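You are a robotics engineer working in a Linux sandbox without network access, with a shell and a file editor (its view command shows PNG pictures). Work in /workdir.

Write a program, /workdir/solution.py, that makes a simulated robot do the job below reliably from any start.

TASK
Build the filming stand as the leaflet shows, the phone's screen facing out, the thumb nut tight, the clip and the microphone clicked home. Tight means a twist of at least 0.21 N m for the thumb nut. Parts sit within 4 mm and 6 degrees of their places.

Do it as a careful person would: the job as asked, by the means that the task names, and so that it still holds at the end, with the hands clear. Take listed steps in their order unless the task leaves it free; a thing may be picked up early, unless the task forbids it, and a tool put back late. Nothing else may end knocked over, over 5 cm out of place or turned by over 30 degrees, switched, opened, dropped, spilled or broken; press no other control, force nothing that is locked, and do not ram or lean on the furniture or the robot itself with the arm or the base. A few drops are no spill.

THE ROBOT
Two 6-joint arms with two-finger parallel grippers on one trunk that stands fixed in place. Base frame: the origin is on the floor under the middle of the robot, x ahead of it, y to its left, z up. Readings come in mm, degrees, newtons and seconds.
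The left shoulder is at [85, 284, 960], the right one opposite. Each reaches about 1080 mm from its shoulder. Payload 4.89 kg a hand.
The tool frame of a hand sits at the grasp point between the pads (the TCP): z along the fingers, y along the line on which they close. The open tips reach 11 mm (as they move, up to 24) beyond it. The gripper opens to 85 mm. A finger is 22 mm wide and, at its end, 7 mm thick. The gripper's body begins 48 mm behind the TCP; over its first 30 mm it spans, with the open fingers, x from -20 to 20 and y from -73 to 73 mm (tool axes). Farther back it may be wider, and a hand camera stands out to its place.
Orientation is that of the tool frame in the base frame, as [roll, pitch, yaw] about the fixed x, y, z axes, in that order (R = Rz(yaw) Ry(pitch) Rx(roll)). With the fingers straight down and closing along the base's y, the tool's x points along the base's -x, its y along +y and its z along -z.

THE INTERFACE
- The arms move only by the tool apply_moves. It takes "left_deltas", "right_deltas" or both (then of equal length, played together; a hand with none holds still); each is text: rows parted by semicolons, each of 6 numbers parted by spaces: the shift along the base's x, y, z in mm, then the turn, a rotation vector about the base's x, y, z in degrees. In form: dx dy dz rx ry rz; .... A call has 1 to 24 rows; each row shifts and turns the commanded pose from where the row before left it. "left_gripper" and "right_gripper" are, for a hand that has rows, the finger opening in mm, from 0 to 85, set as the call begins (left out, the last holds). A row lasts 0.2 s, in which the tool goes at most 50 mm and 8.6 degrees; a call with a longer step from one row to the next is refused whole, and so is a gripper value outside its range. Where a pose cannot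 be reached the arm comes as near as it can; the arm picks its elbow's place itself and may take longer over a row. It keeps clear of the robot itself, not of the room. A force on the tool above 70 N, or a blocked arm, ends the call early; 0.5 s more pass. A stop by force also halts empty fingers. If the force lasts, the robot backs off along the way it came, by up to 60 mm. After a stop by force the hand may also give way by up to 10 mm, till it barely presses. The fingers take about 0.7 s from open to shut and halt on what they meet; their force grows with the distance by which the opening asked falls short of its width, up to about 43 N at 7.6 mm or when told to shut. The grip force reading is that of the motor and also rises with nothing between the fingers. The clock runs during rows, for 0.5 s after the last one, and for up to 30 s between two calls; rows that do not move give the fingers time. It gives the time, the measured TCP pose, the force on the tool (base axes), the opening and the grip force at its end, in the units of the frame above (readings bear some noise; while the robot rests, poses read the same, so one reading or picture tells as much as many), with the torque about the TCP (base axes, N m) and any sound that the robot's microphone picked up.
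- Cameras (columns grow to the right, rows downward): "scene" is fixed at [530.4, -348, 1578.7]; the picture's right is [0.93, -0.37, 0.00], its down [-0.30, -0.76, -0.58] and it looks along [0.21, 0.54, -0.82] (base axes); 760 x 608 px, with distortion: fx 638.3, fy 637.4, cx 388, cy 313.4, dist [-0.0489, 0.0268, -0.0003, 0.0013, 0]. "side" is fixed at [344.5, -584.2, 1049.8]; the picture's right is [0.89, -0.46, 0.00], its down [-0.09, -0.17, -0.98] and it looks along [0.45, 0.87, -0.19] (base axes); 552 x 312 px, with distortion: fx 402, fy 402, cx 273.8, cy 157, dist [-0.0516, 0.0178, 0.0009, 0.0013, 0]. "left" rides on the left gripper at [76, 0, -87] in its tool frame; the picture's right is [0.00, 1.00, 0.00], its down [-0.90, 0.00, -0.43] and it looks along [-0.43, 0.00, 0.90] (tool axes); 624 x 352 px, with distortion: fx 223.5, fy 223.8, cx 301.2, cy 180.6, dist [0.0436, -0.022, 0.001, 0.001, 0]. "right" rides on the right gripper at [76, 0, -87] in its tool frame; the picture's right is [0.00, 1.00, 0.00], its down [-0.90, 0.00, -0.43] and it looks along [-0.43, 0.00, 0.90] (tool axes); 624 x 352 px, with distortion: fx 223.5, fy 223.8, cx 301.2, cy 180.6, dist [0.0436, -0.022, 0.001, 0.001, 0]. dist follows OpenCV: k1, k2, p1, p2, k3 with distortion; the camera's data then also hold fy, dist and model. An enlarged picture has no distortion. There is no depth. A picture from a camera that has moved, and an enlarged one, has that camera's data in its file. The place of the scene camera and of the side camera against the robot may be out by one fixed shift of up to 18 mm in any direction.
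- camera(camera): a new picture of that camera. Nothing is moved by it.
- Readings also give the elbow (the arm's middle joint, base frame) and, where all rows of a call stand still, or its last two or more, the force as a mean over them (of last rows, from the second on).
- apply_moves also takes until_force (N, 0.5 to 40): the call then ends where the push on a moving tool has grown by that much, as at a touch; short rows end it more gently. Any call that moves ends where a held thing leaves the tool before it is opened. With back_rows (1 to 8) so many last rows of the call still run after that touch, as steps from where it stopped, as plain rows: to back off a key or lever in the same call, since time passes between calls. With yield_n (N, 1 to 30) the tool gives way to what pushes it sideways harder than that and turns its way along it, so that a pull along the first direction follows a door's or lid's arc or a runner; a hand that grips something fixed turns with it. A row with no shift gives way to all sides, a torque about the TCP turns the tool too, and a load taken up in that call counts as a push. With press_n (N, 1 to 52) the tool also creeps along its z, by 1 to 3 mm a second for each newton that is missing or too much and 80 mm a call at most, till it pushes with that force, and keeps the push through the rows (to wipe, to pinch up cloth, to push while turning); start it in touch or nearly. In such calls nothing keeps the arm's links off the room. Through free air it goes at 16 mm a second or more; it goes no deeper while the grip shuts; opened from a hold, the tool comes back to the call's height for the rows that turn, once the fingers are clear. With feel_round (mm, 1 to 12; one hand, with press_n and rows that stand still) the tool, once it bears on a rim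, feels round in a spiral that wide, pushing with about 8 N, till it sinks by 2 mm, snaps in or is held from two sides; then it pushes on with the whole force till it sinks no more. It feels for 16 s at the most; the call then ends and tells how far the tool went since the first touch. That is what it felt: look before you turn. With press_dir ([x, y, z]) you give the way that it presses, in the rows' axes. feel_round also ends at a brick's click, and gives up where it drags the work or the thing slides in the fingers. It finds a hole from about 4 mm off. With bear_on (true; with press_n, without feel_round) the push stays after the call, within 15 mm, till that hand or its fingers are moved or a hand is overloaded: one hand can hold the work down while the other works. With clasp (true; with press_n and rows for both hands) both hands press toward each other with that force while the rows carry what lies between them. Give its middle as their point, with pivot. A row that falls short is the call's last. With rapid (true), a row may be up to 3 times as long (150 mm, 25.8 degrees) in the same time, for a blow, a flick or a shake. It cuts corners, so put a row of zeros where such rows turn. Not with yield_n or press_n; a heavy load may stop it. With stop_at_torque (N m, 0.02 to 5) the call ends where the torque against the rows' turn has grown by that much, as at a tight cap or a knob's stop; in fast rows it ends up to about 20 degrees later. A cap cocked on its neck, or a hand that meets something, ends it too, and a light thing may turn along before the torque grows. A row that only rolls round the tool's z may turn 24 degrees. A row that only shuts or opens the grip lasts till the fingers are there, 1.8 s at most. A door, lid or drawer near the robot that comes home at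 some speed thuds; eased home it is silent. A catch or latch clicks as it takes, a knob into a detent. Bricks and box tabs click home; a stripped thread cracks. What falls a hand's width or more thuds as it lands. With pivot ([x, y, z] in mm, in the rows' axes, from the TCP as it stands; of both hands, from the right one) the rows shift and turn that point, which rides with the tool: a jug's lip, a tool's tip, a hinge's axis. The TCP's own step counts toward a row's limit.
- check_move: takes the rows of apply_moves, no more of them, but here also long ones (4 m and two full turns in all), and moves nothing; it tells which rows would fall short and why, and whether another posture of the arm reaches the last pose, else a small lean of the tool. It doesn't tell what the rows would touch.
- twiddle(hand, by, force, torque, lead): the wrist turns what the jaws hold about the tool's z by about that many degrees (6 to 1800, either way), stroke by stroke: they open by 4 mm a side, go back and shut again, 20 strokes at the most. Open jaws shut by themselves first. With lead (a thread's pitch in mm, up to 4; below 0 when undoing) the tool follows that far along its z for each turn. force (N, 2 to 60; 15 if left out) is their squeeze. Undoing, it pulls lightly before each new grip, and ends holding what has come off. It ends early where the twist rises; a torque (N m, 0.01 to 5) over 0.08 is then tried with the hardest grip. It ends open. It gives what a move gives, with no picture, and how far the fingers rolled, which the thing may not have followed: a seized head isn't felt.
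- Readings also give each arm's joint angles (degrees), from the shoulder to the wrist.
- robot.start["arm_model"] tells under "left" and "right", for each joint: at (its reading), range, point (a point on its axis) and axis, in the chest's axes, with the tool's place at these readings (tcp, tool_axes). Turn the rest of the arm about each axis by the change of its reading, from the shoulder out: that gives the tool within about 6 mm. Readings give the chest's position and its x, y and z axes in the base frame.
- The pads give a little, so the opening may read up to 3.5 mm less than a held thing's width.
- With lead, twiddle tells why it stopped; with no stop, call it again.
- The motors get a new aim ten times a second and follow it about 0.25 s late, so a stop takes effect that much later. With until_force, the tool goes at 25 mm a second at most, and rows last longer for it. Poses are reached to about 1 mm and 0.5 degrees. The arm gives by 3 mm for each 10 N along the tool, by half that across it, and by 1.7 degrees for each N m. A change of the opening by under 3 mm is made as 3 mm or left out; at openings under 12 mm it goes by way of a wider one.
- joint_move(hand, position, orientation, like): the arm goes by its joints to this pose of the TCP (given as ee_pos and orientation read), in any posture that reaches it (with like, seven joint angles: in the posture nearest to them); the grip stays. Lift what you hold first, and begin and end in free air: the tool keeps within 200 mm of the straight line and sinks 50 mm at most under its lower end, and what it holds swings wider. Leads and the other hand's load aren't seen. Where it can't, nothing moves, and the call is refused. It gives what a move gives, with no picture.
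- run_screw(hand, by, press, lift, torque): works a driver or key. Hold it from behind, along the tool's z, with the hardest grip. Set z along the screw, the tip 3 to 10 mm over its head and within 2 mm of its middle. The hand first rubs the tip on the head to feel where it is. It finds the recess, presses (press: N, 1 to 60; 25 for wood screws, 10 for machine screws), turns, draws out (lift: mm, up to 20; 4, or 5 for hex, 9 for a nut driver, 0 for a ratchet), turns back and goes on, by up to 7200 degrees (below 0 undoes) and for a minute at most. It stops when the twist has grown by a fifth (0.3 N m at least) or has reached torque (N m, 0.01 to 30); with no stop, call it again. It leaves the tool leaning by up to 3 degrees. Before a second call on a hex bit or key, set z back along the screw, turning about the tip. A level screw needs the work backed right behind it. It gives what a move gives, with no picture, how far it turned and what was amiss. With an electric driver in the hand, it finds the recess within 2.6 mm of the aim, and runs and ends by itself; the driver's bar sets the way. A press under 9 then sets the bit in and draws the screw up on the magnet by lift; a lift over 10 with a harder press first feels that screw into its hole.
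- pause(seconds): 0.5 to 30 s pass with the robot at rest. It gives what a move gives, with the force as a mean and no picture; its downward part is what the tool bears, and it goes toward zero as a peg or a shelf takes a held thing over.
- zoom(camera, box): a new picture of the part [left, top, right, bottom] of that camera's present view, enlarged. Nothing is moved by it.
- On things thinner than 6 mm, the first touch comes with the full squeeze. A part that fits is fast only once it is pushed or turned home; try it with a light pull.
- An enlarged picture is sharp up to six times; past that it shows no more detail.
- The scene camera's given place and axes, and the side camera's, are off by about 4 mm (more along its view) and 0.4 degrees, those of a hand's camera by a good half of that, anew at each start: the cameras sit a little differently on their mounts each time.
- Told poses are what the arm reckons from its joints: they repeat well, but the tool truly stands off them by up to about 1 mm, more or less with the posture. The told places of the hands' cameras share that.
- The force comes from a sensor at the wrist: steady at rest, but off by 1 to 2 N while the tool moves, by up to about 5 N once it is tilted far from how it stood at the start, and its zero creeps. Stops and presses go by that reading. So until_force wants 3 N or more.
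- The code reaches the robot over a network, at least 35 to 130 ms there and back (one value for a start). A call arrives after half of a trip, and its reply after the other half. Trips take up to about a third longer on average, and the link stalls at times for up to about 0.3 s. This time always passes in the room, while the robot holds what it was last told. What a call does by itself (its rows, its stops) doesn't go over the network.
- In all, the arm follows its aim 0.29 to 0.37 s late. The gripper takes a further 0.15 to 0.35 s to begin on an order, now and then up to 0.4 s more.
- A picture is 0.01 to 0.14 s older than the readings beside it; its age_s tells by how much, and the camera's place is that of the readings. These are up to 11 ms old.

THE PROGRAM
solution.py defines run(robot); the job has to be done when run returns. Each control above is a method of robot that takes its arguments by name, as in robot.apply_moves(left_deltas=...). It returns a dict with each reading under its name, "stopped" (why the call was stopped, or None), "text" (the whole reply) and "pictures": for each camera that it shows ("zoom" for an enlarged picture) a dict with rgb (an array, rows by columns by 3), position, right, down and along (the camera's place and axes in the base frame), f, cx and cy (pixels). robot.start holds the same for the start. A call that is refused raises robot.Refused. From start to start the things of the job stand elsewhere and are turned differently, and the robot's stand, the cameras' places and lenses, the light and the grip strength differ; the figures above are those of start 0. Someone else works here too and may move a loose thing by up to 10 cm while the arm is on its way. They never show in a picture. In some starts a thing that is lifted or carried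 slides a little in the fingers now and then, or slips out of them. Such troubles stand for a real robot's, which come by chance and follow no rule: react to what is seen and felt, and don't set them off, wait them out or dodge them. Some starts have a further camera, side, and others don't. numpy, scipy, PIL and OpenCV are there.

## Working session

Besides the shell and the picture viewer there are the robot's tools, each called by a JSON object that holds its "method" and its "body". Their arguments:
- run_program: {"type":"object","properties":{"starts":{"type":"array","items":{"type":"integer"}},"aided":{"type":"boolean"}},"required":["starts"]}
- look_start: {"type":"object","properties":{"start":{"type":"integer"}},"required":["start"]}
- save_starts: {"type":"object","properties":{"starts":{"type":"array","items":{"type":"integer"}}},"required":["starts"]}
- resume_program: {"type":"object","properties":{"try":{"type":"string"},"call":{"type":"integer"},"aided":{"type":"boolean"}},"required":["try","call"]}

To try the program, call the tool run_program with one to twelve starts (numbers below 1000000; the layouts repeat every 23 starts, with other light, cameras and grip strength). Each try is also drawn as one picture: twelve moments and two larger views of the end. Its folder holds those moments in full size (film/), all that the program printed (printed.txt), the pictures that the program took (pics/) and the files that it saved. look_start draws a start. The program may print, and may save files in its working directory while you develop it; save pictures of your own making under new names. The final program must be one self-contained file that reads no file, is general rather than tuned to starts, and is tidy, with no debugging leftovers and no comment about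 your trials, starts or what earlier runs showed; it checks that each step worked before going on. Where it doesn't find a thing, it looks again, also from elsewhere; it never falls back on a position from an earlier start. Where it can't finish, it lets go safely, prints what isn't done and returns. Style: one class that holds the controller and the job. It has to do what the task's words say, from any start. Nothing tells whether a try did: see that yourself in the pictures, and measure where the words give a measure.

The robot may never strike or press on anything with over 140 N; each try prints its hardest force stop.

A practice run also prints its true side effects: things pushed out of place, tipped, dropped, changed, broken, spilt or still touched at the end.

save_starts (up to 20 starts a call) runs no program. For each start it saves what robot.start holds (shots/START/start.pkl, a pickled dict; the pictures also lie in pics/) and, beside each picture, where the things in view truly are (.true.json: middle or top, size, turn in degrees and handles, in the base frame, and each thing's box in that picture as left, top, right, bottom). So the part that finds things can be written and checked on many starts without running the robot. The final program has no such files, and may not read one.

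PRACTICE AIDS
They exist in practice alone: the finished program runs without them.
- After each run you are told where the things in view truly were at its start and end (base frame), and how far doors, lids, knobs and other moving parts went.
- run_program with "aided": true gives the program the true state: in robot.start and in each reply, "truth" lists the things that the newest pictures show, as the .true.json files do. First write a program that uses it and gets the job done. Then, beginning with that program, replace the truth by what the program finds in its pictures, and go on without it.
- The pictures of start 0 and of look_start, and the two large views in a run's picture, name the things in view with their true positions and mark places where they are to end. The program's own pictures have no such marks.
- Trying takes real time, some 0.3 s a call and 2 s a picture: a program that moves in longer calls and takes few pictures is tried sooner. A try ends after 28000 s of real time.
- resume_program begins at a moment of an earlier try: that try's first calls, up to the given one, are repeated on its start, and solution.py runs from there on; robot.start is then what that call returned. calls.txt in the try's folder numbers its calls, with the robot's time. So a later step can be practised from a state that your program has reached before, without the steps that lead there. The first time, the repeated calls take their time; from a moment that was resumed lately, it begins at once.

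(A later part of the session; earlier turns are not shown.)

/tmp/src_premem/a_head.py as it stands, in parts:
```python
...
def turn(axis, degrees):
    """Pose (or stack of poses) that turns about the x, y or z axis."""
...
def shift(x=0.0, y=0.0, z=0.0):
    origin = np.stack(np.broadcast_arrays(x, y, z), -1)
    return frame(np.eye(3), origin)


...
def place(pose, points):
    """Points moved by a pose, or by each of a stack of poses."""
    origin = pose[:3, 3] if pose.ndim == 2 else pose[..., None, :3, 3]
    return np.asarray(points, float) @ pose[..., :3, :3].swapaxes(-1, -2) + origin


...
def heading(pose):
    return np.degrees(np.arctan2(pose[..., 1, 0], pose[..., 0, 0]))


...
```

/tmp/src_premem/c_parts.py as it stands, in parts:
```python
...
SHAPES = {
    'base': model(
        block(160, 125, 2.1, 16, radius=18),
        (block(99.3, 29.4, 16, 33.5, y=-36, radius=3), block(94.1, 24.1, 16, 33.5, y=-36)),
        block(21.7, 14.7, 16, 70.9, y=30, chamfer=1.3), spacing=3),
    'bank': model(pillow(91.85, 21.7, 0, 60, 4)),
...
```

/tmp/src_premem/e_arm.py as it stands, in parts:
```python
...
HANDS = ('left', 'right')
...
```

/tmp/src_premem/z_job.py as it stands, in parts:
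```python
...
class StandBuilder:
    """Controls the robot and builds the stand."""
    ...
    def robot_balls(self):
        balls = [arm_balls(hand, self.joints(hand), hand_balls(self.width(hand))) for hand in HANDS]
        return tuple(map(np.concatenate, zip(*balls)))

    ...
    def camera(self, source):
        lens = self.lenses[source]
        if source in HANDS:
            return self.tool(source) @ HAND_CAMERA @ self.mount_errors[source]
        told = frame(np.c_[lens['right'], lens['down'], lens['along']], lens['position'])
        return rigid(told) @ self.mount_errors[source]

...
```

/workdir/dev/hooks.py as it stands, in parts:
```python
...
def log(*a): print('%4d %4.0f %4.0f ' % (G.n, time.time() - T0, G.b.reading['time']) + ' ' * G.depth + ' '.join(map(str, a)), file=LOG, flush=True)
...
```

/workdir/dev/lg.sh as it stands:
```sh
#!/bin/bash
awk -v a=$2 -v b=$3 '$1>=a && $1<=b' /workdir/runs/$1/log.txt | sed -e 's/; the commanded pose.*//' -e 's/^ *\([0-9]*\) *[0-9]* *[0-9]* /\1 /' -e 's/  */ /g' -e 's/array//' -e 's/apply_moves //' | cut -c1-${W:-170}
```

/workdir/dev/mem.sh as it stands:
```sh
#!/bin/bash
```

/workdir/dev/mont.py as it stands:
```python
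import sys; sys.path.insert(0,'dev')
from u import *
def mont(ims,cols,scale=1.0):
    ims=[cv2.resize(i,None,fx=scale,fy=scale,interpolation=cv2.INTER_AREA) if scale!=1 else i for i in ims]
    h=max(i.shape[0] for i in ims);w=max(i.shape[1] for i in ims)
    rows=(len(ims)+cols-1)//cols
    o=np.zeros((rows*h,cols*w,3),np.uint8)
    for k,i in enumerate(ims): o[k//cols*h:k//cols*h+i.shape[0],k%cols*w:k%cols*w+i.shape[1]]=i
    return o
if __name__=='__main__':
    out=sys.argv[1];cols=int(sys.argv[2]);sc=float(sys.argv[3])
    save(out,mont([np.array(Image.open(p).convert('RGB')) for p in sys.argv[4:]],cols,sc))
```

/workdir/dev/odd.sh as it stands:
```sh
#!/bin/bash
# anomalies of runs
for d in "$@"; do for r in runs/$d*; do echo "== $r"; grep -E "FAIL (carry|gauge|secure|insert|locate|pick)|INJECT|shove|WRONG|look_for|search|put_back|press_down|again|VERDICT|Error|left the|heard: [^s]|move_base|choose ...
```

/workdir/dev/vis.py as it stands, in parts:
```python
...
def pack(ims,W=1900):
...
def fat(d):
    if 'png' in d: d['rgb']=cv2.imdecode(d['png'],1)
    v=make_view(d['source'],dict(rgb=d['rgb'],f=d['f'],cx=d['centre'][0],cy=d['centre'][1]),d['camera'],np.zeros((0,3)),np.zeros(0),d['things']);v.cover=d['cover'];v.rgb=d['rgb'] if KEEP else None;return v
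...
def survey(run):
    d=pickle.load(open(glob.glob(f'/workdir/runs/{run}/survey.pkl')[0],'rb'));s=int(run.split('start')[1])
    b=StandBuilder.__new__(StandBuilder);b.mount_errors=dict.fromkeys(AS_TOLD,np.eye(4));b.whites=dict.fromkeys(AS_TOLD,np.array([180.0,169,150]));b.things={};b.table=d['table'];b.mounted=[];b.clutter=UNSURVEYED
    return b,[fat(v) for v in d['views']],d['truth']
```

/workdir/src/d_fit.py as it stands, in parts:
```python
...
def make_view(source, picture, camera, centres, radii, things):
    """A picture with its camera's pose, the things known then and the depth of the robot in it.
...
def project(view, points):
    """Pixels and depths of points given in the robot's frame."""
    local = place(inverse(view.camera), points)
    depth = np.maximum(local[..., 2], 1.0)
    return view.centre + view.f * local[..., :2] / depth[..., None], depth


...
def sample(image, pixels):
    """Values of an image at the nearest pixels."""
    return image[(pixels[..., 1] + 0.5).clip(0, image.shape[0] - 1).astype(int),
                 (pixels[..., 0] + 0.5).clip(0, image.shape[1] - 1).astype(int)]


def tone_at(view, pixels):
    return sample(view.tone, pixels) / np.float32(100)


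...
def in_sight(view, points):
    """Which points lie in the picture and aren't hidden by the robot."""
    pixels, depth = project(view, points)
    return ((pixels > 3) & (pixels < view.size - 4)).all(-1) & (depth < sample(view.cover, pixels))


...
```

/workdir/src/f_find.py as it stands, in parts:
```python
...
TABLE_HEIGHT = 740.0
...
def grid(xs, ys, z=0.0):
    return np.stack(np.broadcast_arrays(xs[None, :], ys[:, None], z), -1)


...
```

View /workdir/runs/025_start32/film.png

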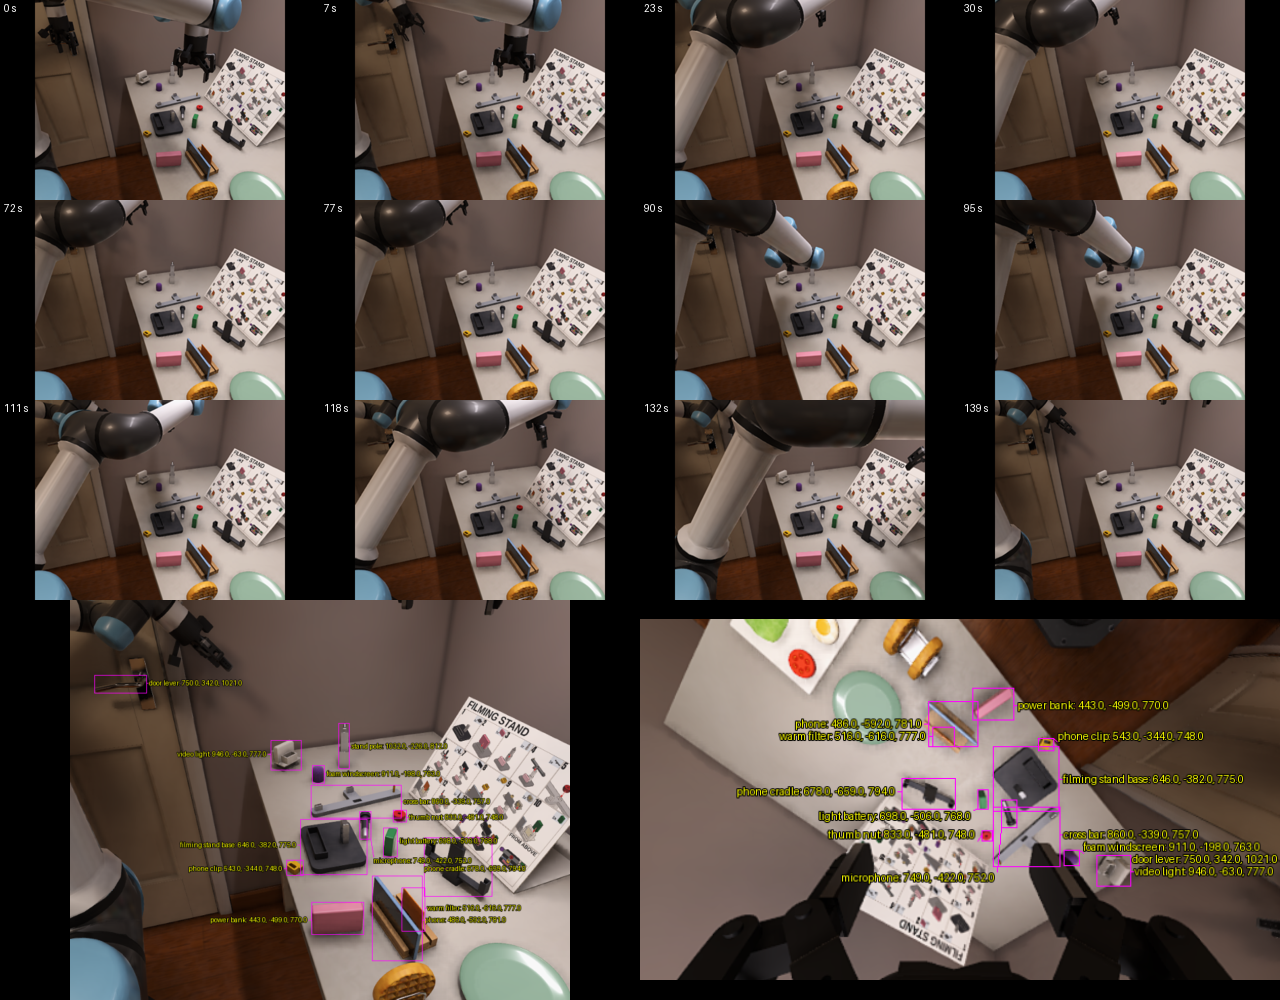

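```bash
cd /workdir/dev; python t39.py | paste - - -; grep -n "mem.sh" /dev/null; ls -la mem.sh
```

```text
022_start23/ 0 [960. -36.] -90.0 7	022_start24/ 1 [960. -42.] -90.0 7	022_start25/ 2 [ 573. -776.] -135.0 7
020_start3/s 3 [1008.  -90.] -90.0 7	022_start26/ 3 [1002.  -90.] -90.0 7	020_start4/s 4 [954. -54.] -90.0 7
025_start27/ 4 [954. -42.] -90.0 7	021_start4/s 4 [954. -54.] -90.0 7	020_start5/s 5 [960. -24.] -90.0 7
021_start5/s 5 [960. -24.] -90.0 7	025_start28/ 5 [942. -42.] -90.0 7	025_start29/ 6 [948. -42.] -90.0 7
021_start6/s 6 [960. -42.] -90.0 7	020_start6/s 6 [960. -42.] -90.0 7	025_start30/ 7 [ 569. -781.] -135.0 7
025_start31/ 8 [1002.  -42.] -90.0 7	020_start8/s 8 [1002.  -42.] -90.0 7	021_start8/s 8 [1002.  -42.] -90.0 7
020_start9/s 9 [ 721. -628.] -135.0 7	025_start32/ 9 [1166. -192.] -134.0 5	021_start9/s 9 [ 721. -628.] -135.0 7
020_start10/ 10 [ 581. -768.] -135.0 7	021_start10/ 10 [ 581. -768.] -135.0 7	022_start33/ 10 [ 573. -776.] -135.0 7
020_start11/ 11 [1008.  -42.] -90.0 7	023_start12/ 12 [954. -42.] -90.0 7	025_start35/ 12 [954. -42.] -90.0 7
025_start36/ 13 [960. -42.] -90.0 7	023_start13/ 13 [960. -42.] -90.0 7	023_start14/ 14 [1008.  -90.] -90.0 7
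025_start37/ 14 [1008.  -96.] -90.0 7	025_start38/ 15 [1014.  -42.] -90.0 7	023_start15/ 15 [1008.  -54.] -90.0 7
024_start39/ 16 [960. -96.] -90.0 7	023_start16/ 16 [954. -90.] -90.0 7	023_start17/ 17 [960. -36.] -90.0 7
025_start40/ 17 [954. -36.] -90.0 7	024_start18/ 18 [947. -71.] -91.0 7	024_start19/ 19 [948. -42.] -90.0 7
024_start20/ 20 [948.  -6.] -90.0 7	024_start21/ 21 [954. -36.] -90.0 7	025_start44/ 21 [960. -42.] -90.0 7
024_start22/ 22 [960. -36.] -90.0 7		
-rwxr-xr-x 1 agent agent 195 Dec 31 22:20 mem.sh
```

View /workdir/dev/o.png

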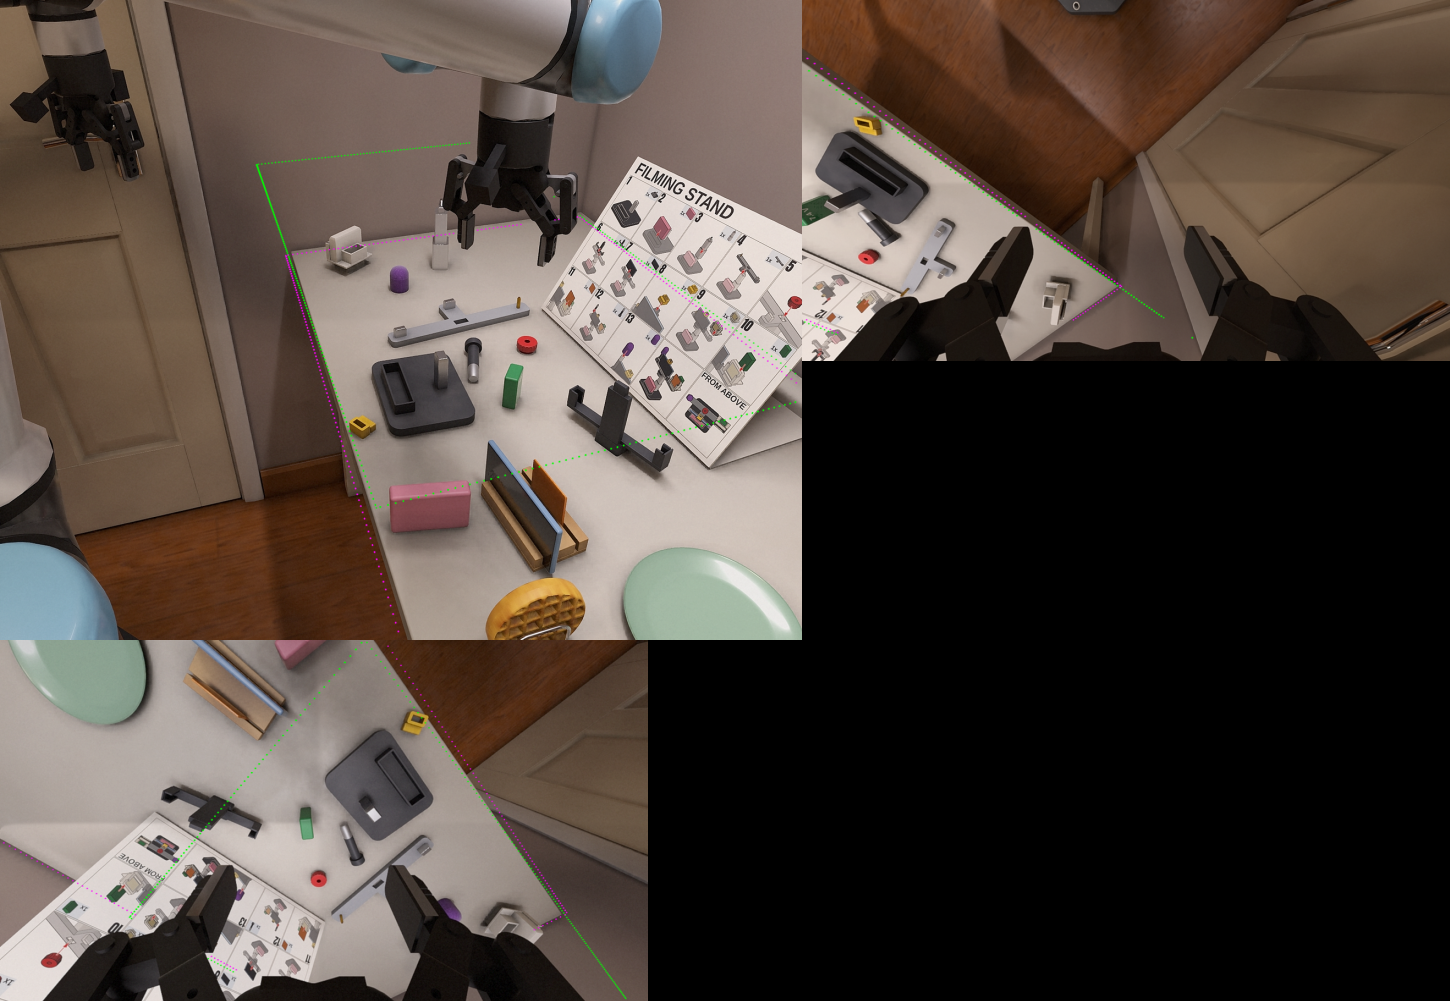

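{"method": "save_starts", "body": {"starts": [32,55,78,101,124,147,170,1000,1001,1002,1003,1004,1005,1006,1007,1008,1009,1010,1011,1012]}}

```text
shots/32: start.pkl, pics/000_scene.true.json, pics/000_right.true.json, pics/000_left.true.json, pics/000_side.true.json
shots/55: start.pkl, pics/000_scene.true.json, pics/000_right.true.json, pics/000_left.true.json, pics/000_side.true.json
shots/78: start.pkl, pics/000_scene.true.json, pics/000_right.true.json, pics/000_left.true.json, pics/000_side.true.json
shots/101: start.pkl, pics/000_scene.true.json, pics/000_right.true.json, pics/000_left.true.json, pics/000_side.true.json
shots/124: start.pkl, pics/000_scene.true.json, pics/000_right.true.json, pics/000_left.true.json, pics/000_side.true.json
shots/147: start.pkl, pics/000_scene.true.json, pics/000_right.true.json, pics/000_left.true.json, pics/000_side.true.json
shots/170: start.pkl, pics/000_scene.true.json, pics/000_right.true.json, pics/000_left.true.json, pics/000_side.true.json
shots/1000: start.pkl, pics/000_scene.true.json, pics/000_right.true.json, pics/000_left.true.json, pics/000_side.true.json
shots/1001: start.pkl, pics/000_scene.true.json, pics/000_right.true.json, pics/000_left.true.json, pics/000_side.true.json
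shots/1002: start.pkl, pics/000_scene.true.json, pics/000_right.true.json, pics/000_left.true.json, pics/000_side.true.json
shots/1003: start.pkl, pics/000_scene.true.json, pics/000_right.true.json, pics/000_left.true.json, pics/000_side.true.json
shots/1004: start.pkl, pics/000_scene.true.json, pics/000_right.true.json, pics/000_left.true.json, pics/000_side.true.json
shots/1005: start.pkl, pics/000_scene.true.json, pics/000_right.true.json, pics/000_left.true.json, pics/000_side.true.json
shots/1006: start.pkl, pics/000_scene.true.json, pics/000_right.true.json, pics/000_left.true.json, pics/000_side.true.json
shots/1007: start.pkl, pics/000_scene.true.json, pics/000_right.true.json, pics/000_left.true.json, pics/000_side.true.json
shots/1008: start.pkl, pics/000_scene.true.json, pics/000_right.true.json, pics/000_left.true.json, pics/000_side.true.json
shots/1009: start.pkl, pics/000_scene.true.json, pics/000_right.true.json, pics/000_left.true.json, pics/000_side.true.json
shots/1010: start.pkl, pics/000_scene.true.json, pics/000_right.true.json, pics/000_left.true.json, pics/000_side.true.json
shots/1011: start.pkl, pics/000_scene.true.json, pics/000_right.true.json, pics/000_left.true.json, pics/000_side.true.json
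shots/1012: start.pkl, pics/000_scene.true.json, pics/000_right.true.json, pics/000_left.true.json, pics/000_side.true.json
```

```bash
cd /workdir; dev/odd.sh 025_start35 025_start40
```

```text
== runs/025_start35
  34  613   53  choose_site -> [2] 
  34  613   53 move_base [800.6 150.7 740. ] 
  34  613   53  carry <base left #12 [800.6 150.7]>
 118  817  210 carry <nut left #24 [759.5 -22.3]>
 151  887  267 carry <light left #10 [ 695.6 -201.7]>
 217 1039  377   fit19 nut lrs sup 0.35/292 [  8.9 -17.4  -0.    0.    0.   -3.7] RIVAL 
 219 1042  377   look_for nut [759.8  -2.8 740. ]
 234 1072  392    search20 sightings nut 0.66 (array([758.6,  37.5, 739.9]), '') None
 239 1082  399    search21 confirm nut 0.59 (array([758.9,  37.2, 740.1]), '') None
 239 1082  399   FAIL locate left -> False 
 239 1082  399   FAIL pick_up <nut left #25 seat> -> False 
 239 1082  399  FAIL carry -> False 
 403 1638  794   >> follow heard: thud, thud, thud | stopped in row 6 (left hand): the held thing left the tool
 406 1641  801   look_for light [ 701.6 -165.5 1016.4]
 420 1812  810    search39 sightings light 0.36 (array([ 845.3, -172.8,  763.3]), '') None
 425 1851  844    search40 confirm light 0.33 (array([ 781.8, -209. ,  766.8]), '') None
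 435 2016  864    search41 sightings light 0.40 (array([ 783.8, -203.7,  764.7]), '') None
 439 2044  898    search42 confirm light 0.37 (array([ 784.3, -205. ,  767. ]), '') None
 448 2200  913    search43 sightings light 0.39 (array([ 783.7, -203.4,  770.3]), '') None
 453 2229  947    search44 confirm light 0.34 (array([ 777.6, -193.6,  767.4]), '') None
 462 2370  963    search45 sightings light 0.36 (array([ 788.4, -208.7,  765.1]), '') None
 467 2400  999    search46 confirm light 0.32 (array([ 783.8, -201.5,  767.9]), '') None
 476 2546 1015    search47 sightings light 0.36 (array([ 785.1, -201. ,  765.7]), '') None
 480 2571 1049    search48 confirm light 0.37 (array([ 781.8, -202.9,  766.7]), '') None
 489 2695 1062    search49 sightings light 0.35 (array([ 787.1, -206.3,  765.5]), '') None
 494 2725 1096    search50 confirm light 0.33 (array([ 775.2, -190. ,  766.5]), '') None
 503 2859 1109    search51 sightings light 0.35 (array([ 822.2, -430. ,  760.3]), '') None
 507 2884 1144    search52 confirm light 0.28 (array([ 834.8, -466.7,  767.2]), '') None
== runs/025_start40
  34  619   52  choose_site -> [2] 
  34  619   52 move_base [860.8  86.4 739.9] 
  34  619   52  carry <base left #12 [860.8  86.4]>
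 135  826  212 carry <nut left #24 [915.7 439.7]>
 159  881  252 carry <mic left #9 [718.8 326.3]>
 175  915  282  >> follow stopped in row 6 (left hand): the held thing left the tool
 179  920  290  look_for mic [731.4 504.8 862.6]
 193  943  298   search14 sightings mic 0.71 (array([731.3, 496.4, 753.1]), '') None
 197  958  311   search15 confirm mic 0.64 (array([731.4, 496.5, 753.2]), '') None
 197  958  311 FAIL carry -> False 
 197  965  311 carry <mic left #8 [ 646.7 -125.9]>
 447 1675  830   >> follow heard: thud, thud | stopped in row 19 (left hand): the held thing left the tool
 451 1682  845   look_for light [ 956.9  245.5 1195.6]
 465 1891  851    search40 sightings light 0.61 (array([973.8,  29.8, 777.7]), '') None
 470 1928  887    search41 confirm light 0.54 (array([974. ,  29.3, 777.9]), '') None
 470 1928  887  FAIL carry -> False 
 470 1933  887  shove light
```

```bash
cd /workdir; dev/lg.sh 025_start35 385 407; dev/lg.sh 025_start40 425 452; sed -n 395,408p runs/025_start35/calls.txt;  sed -n 438,450p runs/025_start40/calls.txt; ls runs/025_start35/film
```

```text
390 fit38 light ls sup 0.59/1168 [ 0.4 1. 0. 0. -0. 0.3] 
392 check light old 0.68 new 0.69 merit 0.60 d 1
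401 pick_up <light left #6 seat> -> True F [ 1.1 0.3 -1.7] w 18.4/42
401 FAIL travel left -> False 
403 >> follow heard: thud, thud, thud | stopped in row 6 (left hand): the held thing left the tool
403 FAIL travel left -> False 
403 FAIL reach left -> False 
403 FAIL come_over <light left #6 seat> -> False 
403 FAIL put_on <light left #6 seat> -> False 
403 give_up <light left #6 seat>
406 >> follow left hand out of reach, approached as far as the arm can: row 3 (row 3: joint 3 at its end (1 is at the shoulder); short by 7.0 mm and 0.0 degrees)
406 FAIL give_up -> False 
406 look_for light [ 701.6 -165.5 1016.4]
430 fit38 clip lrs sup 0.82/463 [-0.1 -0.3 0.7 -0. -0.2 -0.1] 
430 fit38 cradle lrs sup 0.64/391 [-0.2 -0.2 -0. 0.4 0. -0.6] 
430 offset clip -> [ 0.1 -0.2 0.7 -0.3 -0.2 0.4] 
430 bring light
430 carry <light left #67 seat>
435 fit39 light lrs sup 0.59/1422 [-0.3 -0.8 -0. -0. 0. -0.4] 
437 check light old 0.68 new 0.67 merit 0.56 d 1
446 pick_up <light left #67 seat> -> True F [0.4 2.2 0.6] w 72.0/45
447 >> follow heard: thud, thud | stopped in row 19 (left hand): the held thing left the tool
447 FAIL travel left -> False 
448 FAIL travel left -> False 
448 FAIL reach left -> False 
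448 FAIL come_over <light left #67 seat> -> False 
448 FAIL put_on <light left #67 seat> -> False 
448 give_up <light left #67 seat>
451 FAIL give_up -> False 
451 look_for light [ 956.9 245.5 1195.6]
395 779.8 s apply_moves
396 781.0 s apply_moves
397 782.1 s apply_moves
398 783.2 s apply_moves
399 784.4 s apply_moves
400 786.5 s apply_moves
401 788.4 s apply_moves
402 794.3 s apply_moves
403 796.3 s apply_moves
404 797.9 s pause
405 800.1 s apply_moves
406 801.4 s apply_moves
407 805.0 s apply_moves
408 805.1 s zoom
438 817.5 s apply_moves
439 820.0 s apply_moves
440 821.1 s apply_moves
441 822.2 s apply_moves
442 823.3 s apply_moves
443 824.4 s apply_moves
444 825.5 s apply_moves
445 827.6 s apply_moves
446 829.5 s apply_moves
447 834.1 s apply_moves
448 839.5 s apply_moves
449 841.0 s pause
450 843.5 s apply_moves
00_0s.png
01_85s.png
02_112s.png
03_155s.png
04_193s.png
05_249s.png
06_309s.png
07_390s.png
08_578s.png
09_760s.png
10_944s.png
11_1160s.png
```

View /workdir/runs/025_start35/film.png

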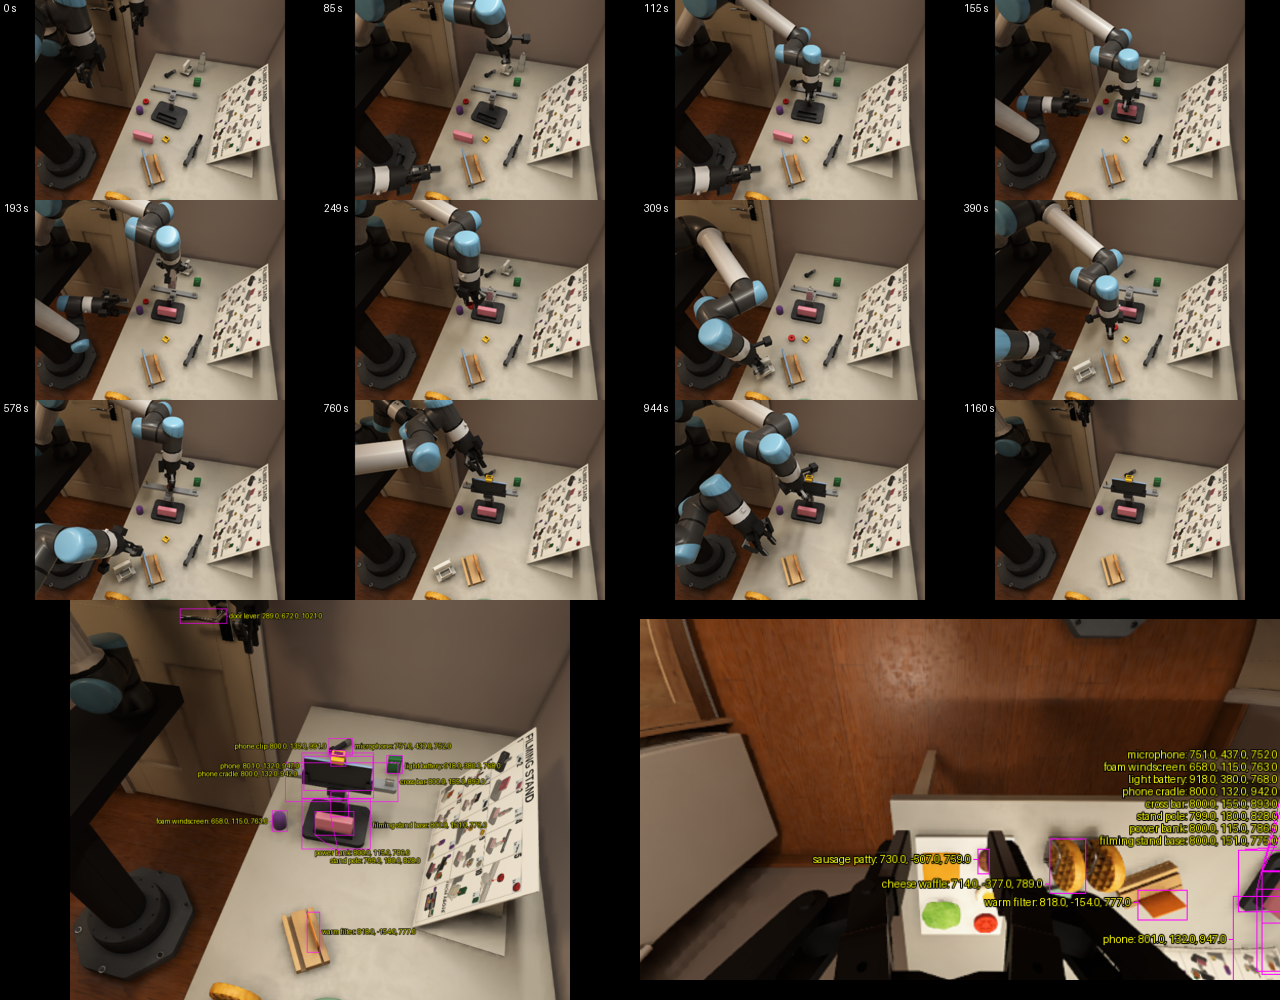

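View /workdir/runs/025_start40/film.png

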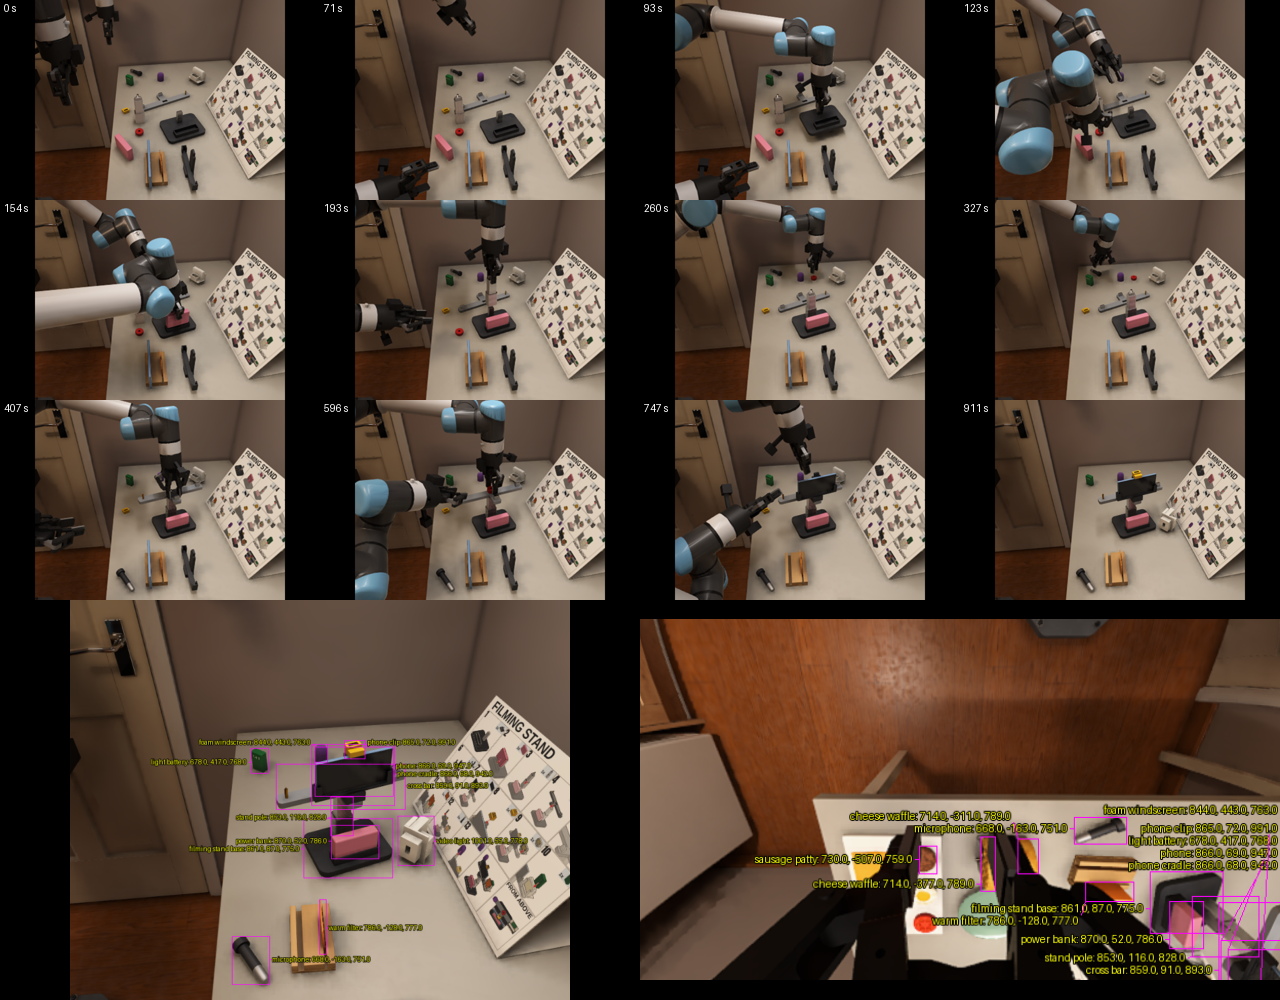

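```bash
cd /workdir/dev; ls ../shots | tr '\n' ' '; cat > t40.py <<'EOF'
# test set for find_table
from vis import *
TRUE={l:(960,-42,-90) for l in range(23)}
TRUE.update({2:(573,-776,-135),7:(573,-776,-135),10:(573,-776,-135),9:(715,-634,-135),3:(1010,-92,-90),14:(1010,-92,-90),8:(1010,-42,-90),11:(1010,-42,-90),15:(1010,-42,-90),16:(960,-92,-90)})
def shot_views(s):
    st=pickle.load(open(f'/workdir/shots/{s}/start.pkl','rb'));b=StandBuilder(SimpleNamespace(start=st));V=[]
    for src in ('scene',*HANDS):
        p=st['pictures'][src];K=np.array([[p['f'],0,p['cx']],[0,p.get('fy',p['f']),p['cy']],[0,0,1]]);K2=np.array([[1.9*p['f'],0,1.9*p['cx']],[0,1.9*p['f'],1.9*p['cy']],[0,0,1]])
        m=cv2.initUndistortRectifyMap(K,np.array(p['dist']),None,K2,tuple((1.9*np.array(p['rgb'].shape[1::-1])).astype(int)),cv2.CV_32FC1)
        rgb=cv2.remap(p['rgb'],*m,cv2.INTER_CUBIC,borderMode=cv2.BORDER_REPLICATE)
        v=make_view(src,dict(rgb=rgb,f=K2[0,0],cx=K2[0,2],cy=K2[1,2]),b.camera(src),*b.robot_balls(),{});v.rgb=rgb;V.append(v)
    return V
def cases():
    for r in sorted(glob.glob('/workdir/runs/02[2-9]*/survey.pkl')): yield r[14:].split('/')[0]
    for s in sorted(os.listdir('/workdir/shots'),key=int): yield s
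def load(c):
    if 'start' in c: V=[fat(v) for v in pickle.load(open(f'/workdir/runs/{c}/survey.pkl','rb'))['views'][:3]];s=int(c.split('start')[1])
    else: V=shot_views(c);s=int(c)
    for v in V: v.things={}
    x,y,a=TRUE[s%23];return V,shift(x,y,740)@turn('z',a)
import os
if __name__=='__main__':
    ims=[]
    for c in sys.argv[1:]:
        V,T=load(c);P=place(T,grid(np.arange(-1300,1000,5.),np.arange(700,-700,-5.)).reshape(-1,3)).reshape(280,460,3)
        for v in V:
            im=(sample(v.rgb,project(v,P)[0])*in_sight(v,P)[...,None]).astype(np.uint8);cv2.rectangle(im,(126,69),(394,211),(0,255,0),1);ims.append(im)
    cv2.imwrite('o.png',pack(ims,1400)[...,::-1])
EOF
python t40.py 025_start32 024_start20 024_start18 101 1003
```

```text
0 1 10 1000 1001 1002 1003 1004 1005 1006 1007 1008 1009 101 1010 1011 1012 11 124 147 170 2 3 32 4 5 55 6 7 78 8 9 
```

View /workdir/dev/o.png

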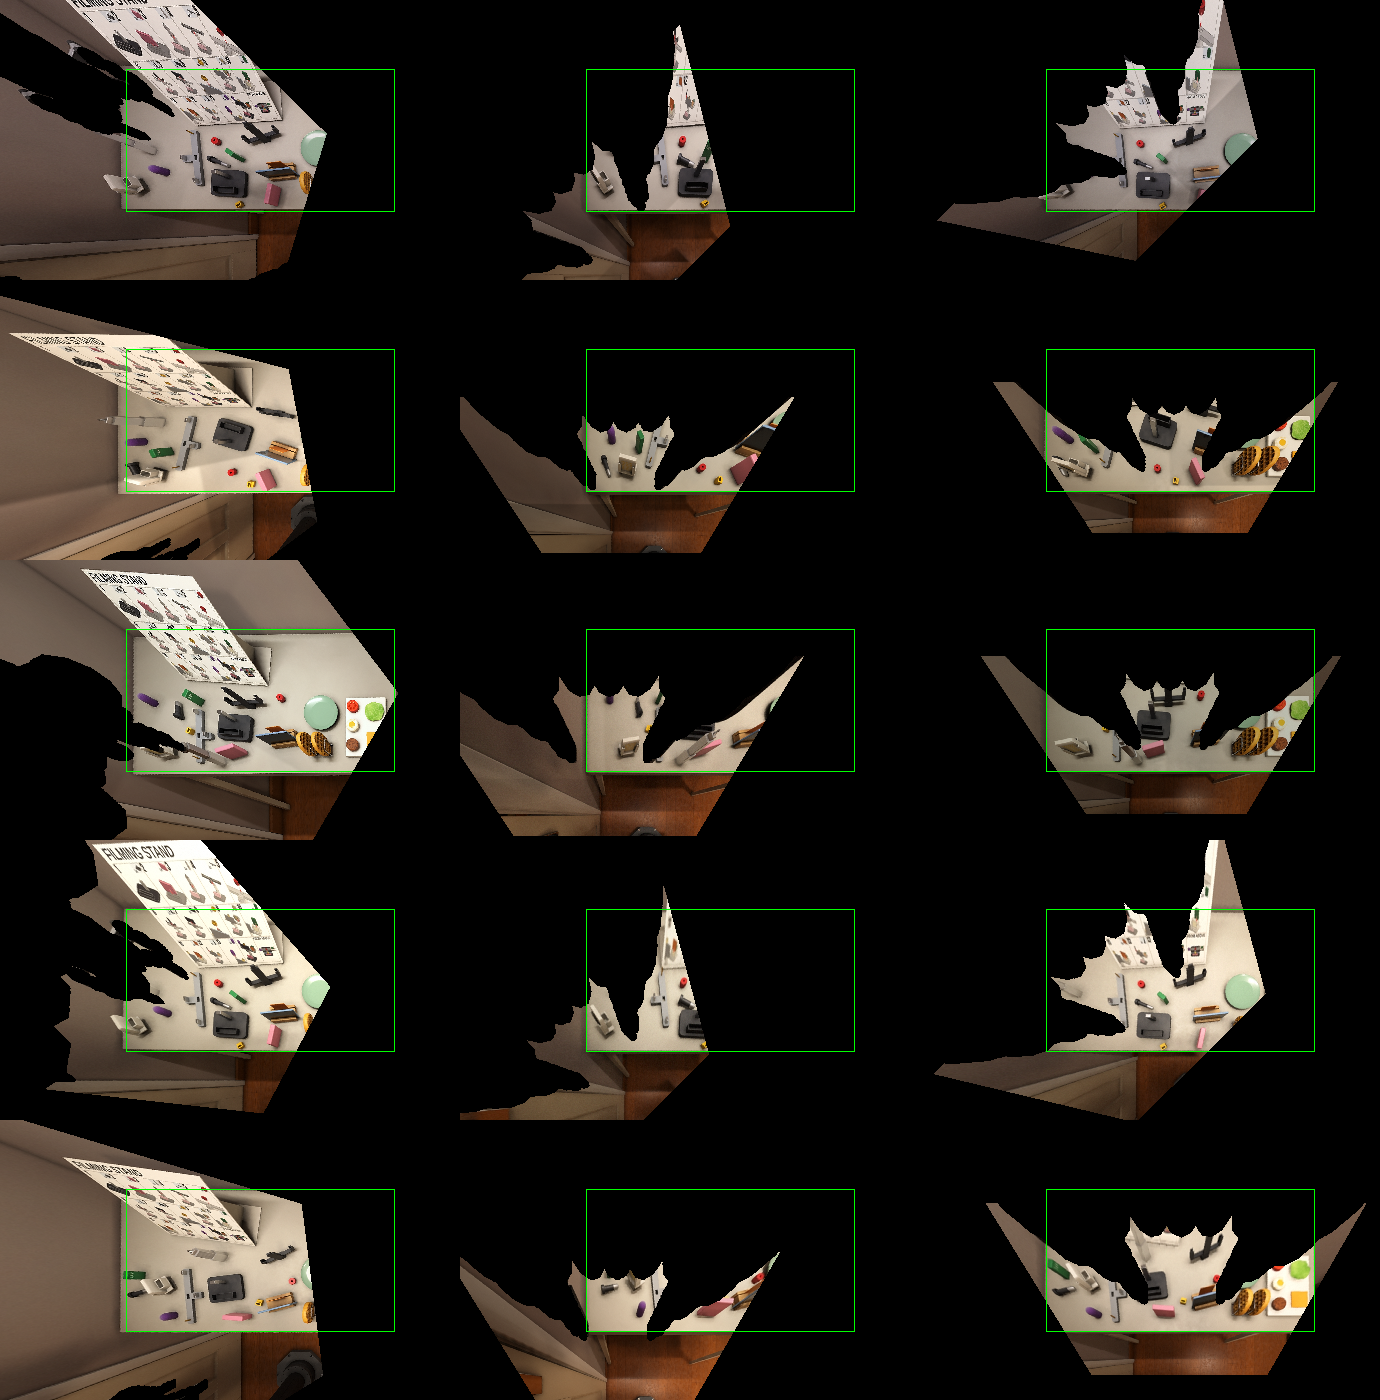

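```bash
cd /workdir/dev; cat > t41.py <<'EOF'
from t40 import *
cell=6.0
def maps(views):
    axis = np.arange(-1500, 1500, cell)
    points = grid(axis+600, axis-300, TABLE_HEIGHT);out=[]
    for view in views:
        light = np.log(tone_at(view, project(view, points)[0]).min(2) + 20)
        seen = cv2.erode(in_sight(view, points).astype(np.uint8), np.ones((7, 7)))
        slope = np.stack(np.gradient(cv2.GaussianBlur(light, (0, 0), 1.5))[::-1], -1)
        out.append((seen.astype(np.float32),seen[...,None]*slope,light))
    return axis,out
def score(axis,M,angle,soft,miss,dil,region):
    length, depth = (SHAPES['table'].corners.max(0)[:2] / cell).round().astype(int);middle=len(axis)/2;total=0
    for k,(seen,slope,light) in enumerate(M):
        warp = cv2.getRotationMatrix2D((middle, middle), angle, 1)
        s=slope/(np.linalg.norm(slope,axis=-1,keepdims=True)+soft)
        t = cv2.warpAffine(s, warp, s.shape[:2]) @ warp[:, :2].T.astype(np.float32);w=cv2.warpAffine(seen,warp,s.shape[:2])*miss
        f=lambda a,k:cv2.boxFilter(a,-1,k,normalize=False,borderType=cv2.BORDER_CONSTANT)
        e,d=(1,2*depth),(2*length,1)
        sc=np.roll(f(t[...,0]-w,e),length,1)+np.roll(f(-t[...,0]-w,e),-length,1)+np.roll(f(t[...,1]-w,d),depth,0)+np.roll(f(-t[...,1]-w,d),-depth,0)
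        if region:
            ref=np.percentile(light[seen>0],80);r=np.clip((light-ref+0.25)/0.12,-1,1).astype(np.float32)*seen
            sc=sc+region*f(cv2.warpAffine(r,warp,s.shape[:2]),(2*length,2*depth))/(2*depth)
        if k==0 and dil: sc=0.8*cv2.dilate(sc,np.ones((dil,dil)))+0.2*sc
        total=total+sc
    return total,warp
P=[(0.05,0,0,0),(0.05,0,11,0),(0.05,0.25,11,0),(0.025,0.25,11,0),(0.025,0.4,11,0),(0.025,0.25,11,0.7),(0.025,0.4,11,1.5)]
if __name__=='__main__':
  R=[]
  for c in list(cases())[int(sys.argv[1])::2]:
    V,T=load(c);axis,M=maps(V);row=[]
    for p in P:
        sc,warp=score(axis,M,heading(T),*p);u=warp@np.r_[(T[:2,3]-(600,-300)-axis[0])/cell,1]
        y,x=np.mgrid[:len(axis),:len(axis)];near=np.hypot(x-u[0],y-u[1])*cell<70
        i=np.unravel_index(np.where(near,sc,-1e9).argmax(),sc.shape)
        row.append((sc[near].max()-sc[~near].max(),(i[1]-u[0])*cell,(i[0]-u[1])*cell))
    R.append(row)
    if min(r[0] for r in row[2:])<15: print(c,np.array(row)[:,0].round(),flush=True)
  R=np.array(R);print('min',R[...,0].min(0).round(),'p10',np.percentile(R[...,0],10,axis=0).round(),'err',np.abs(R[...,1:]).max(0).round().tolist())
EOF
export OMP_NUM_THREADS=1; (timeout 570 python t41.py 0 > /tmp/a.txt 2>&1 & timeout 570 python t41.py 1 > /tmp/b.txt 2>&1; wait); cat /tmp/a.txt /tmp/b.txt
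```

```text
min [-28. -15.  34.  31.  35.  41.  39.] p10 [40. 56. 49. 55. 51. 63. 62.] err [[18.0, 18.0], [12.0, 12.0], [12.0, 12.0], [12.0, 12.0], [12.0, 12.0], [12.0, 12.0], [12.0, 12.0]]
min [-32. -12.  37.  38.  41.  40.  42.] p10 [41. 47. 49. 54. 54. 59. 65.] err [[36.0, 12.0], [12.0, 12.0], [12.0, 12.0], [12.0, 12.0], [12.0, 12.0], [12.0, 12.0], [12.0, 12.0]]
```

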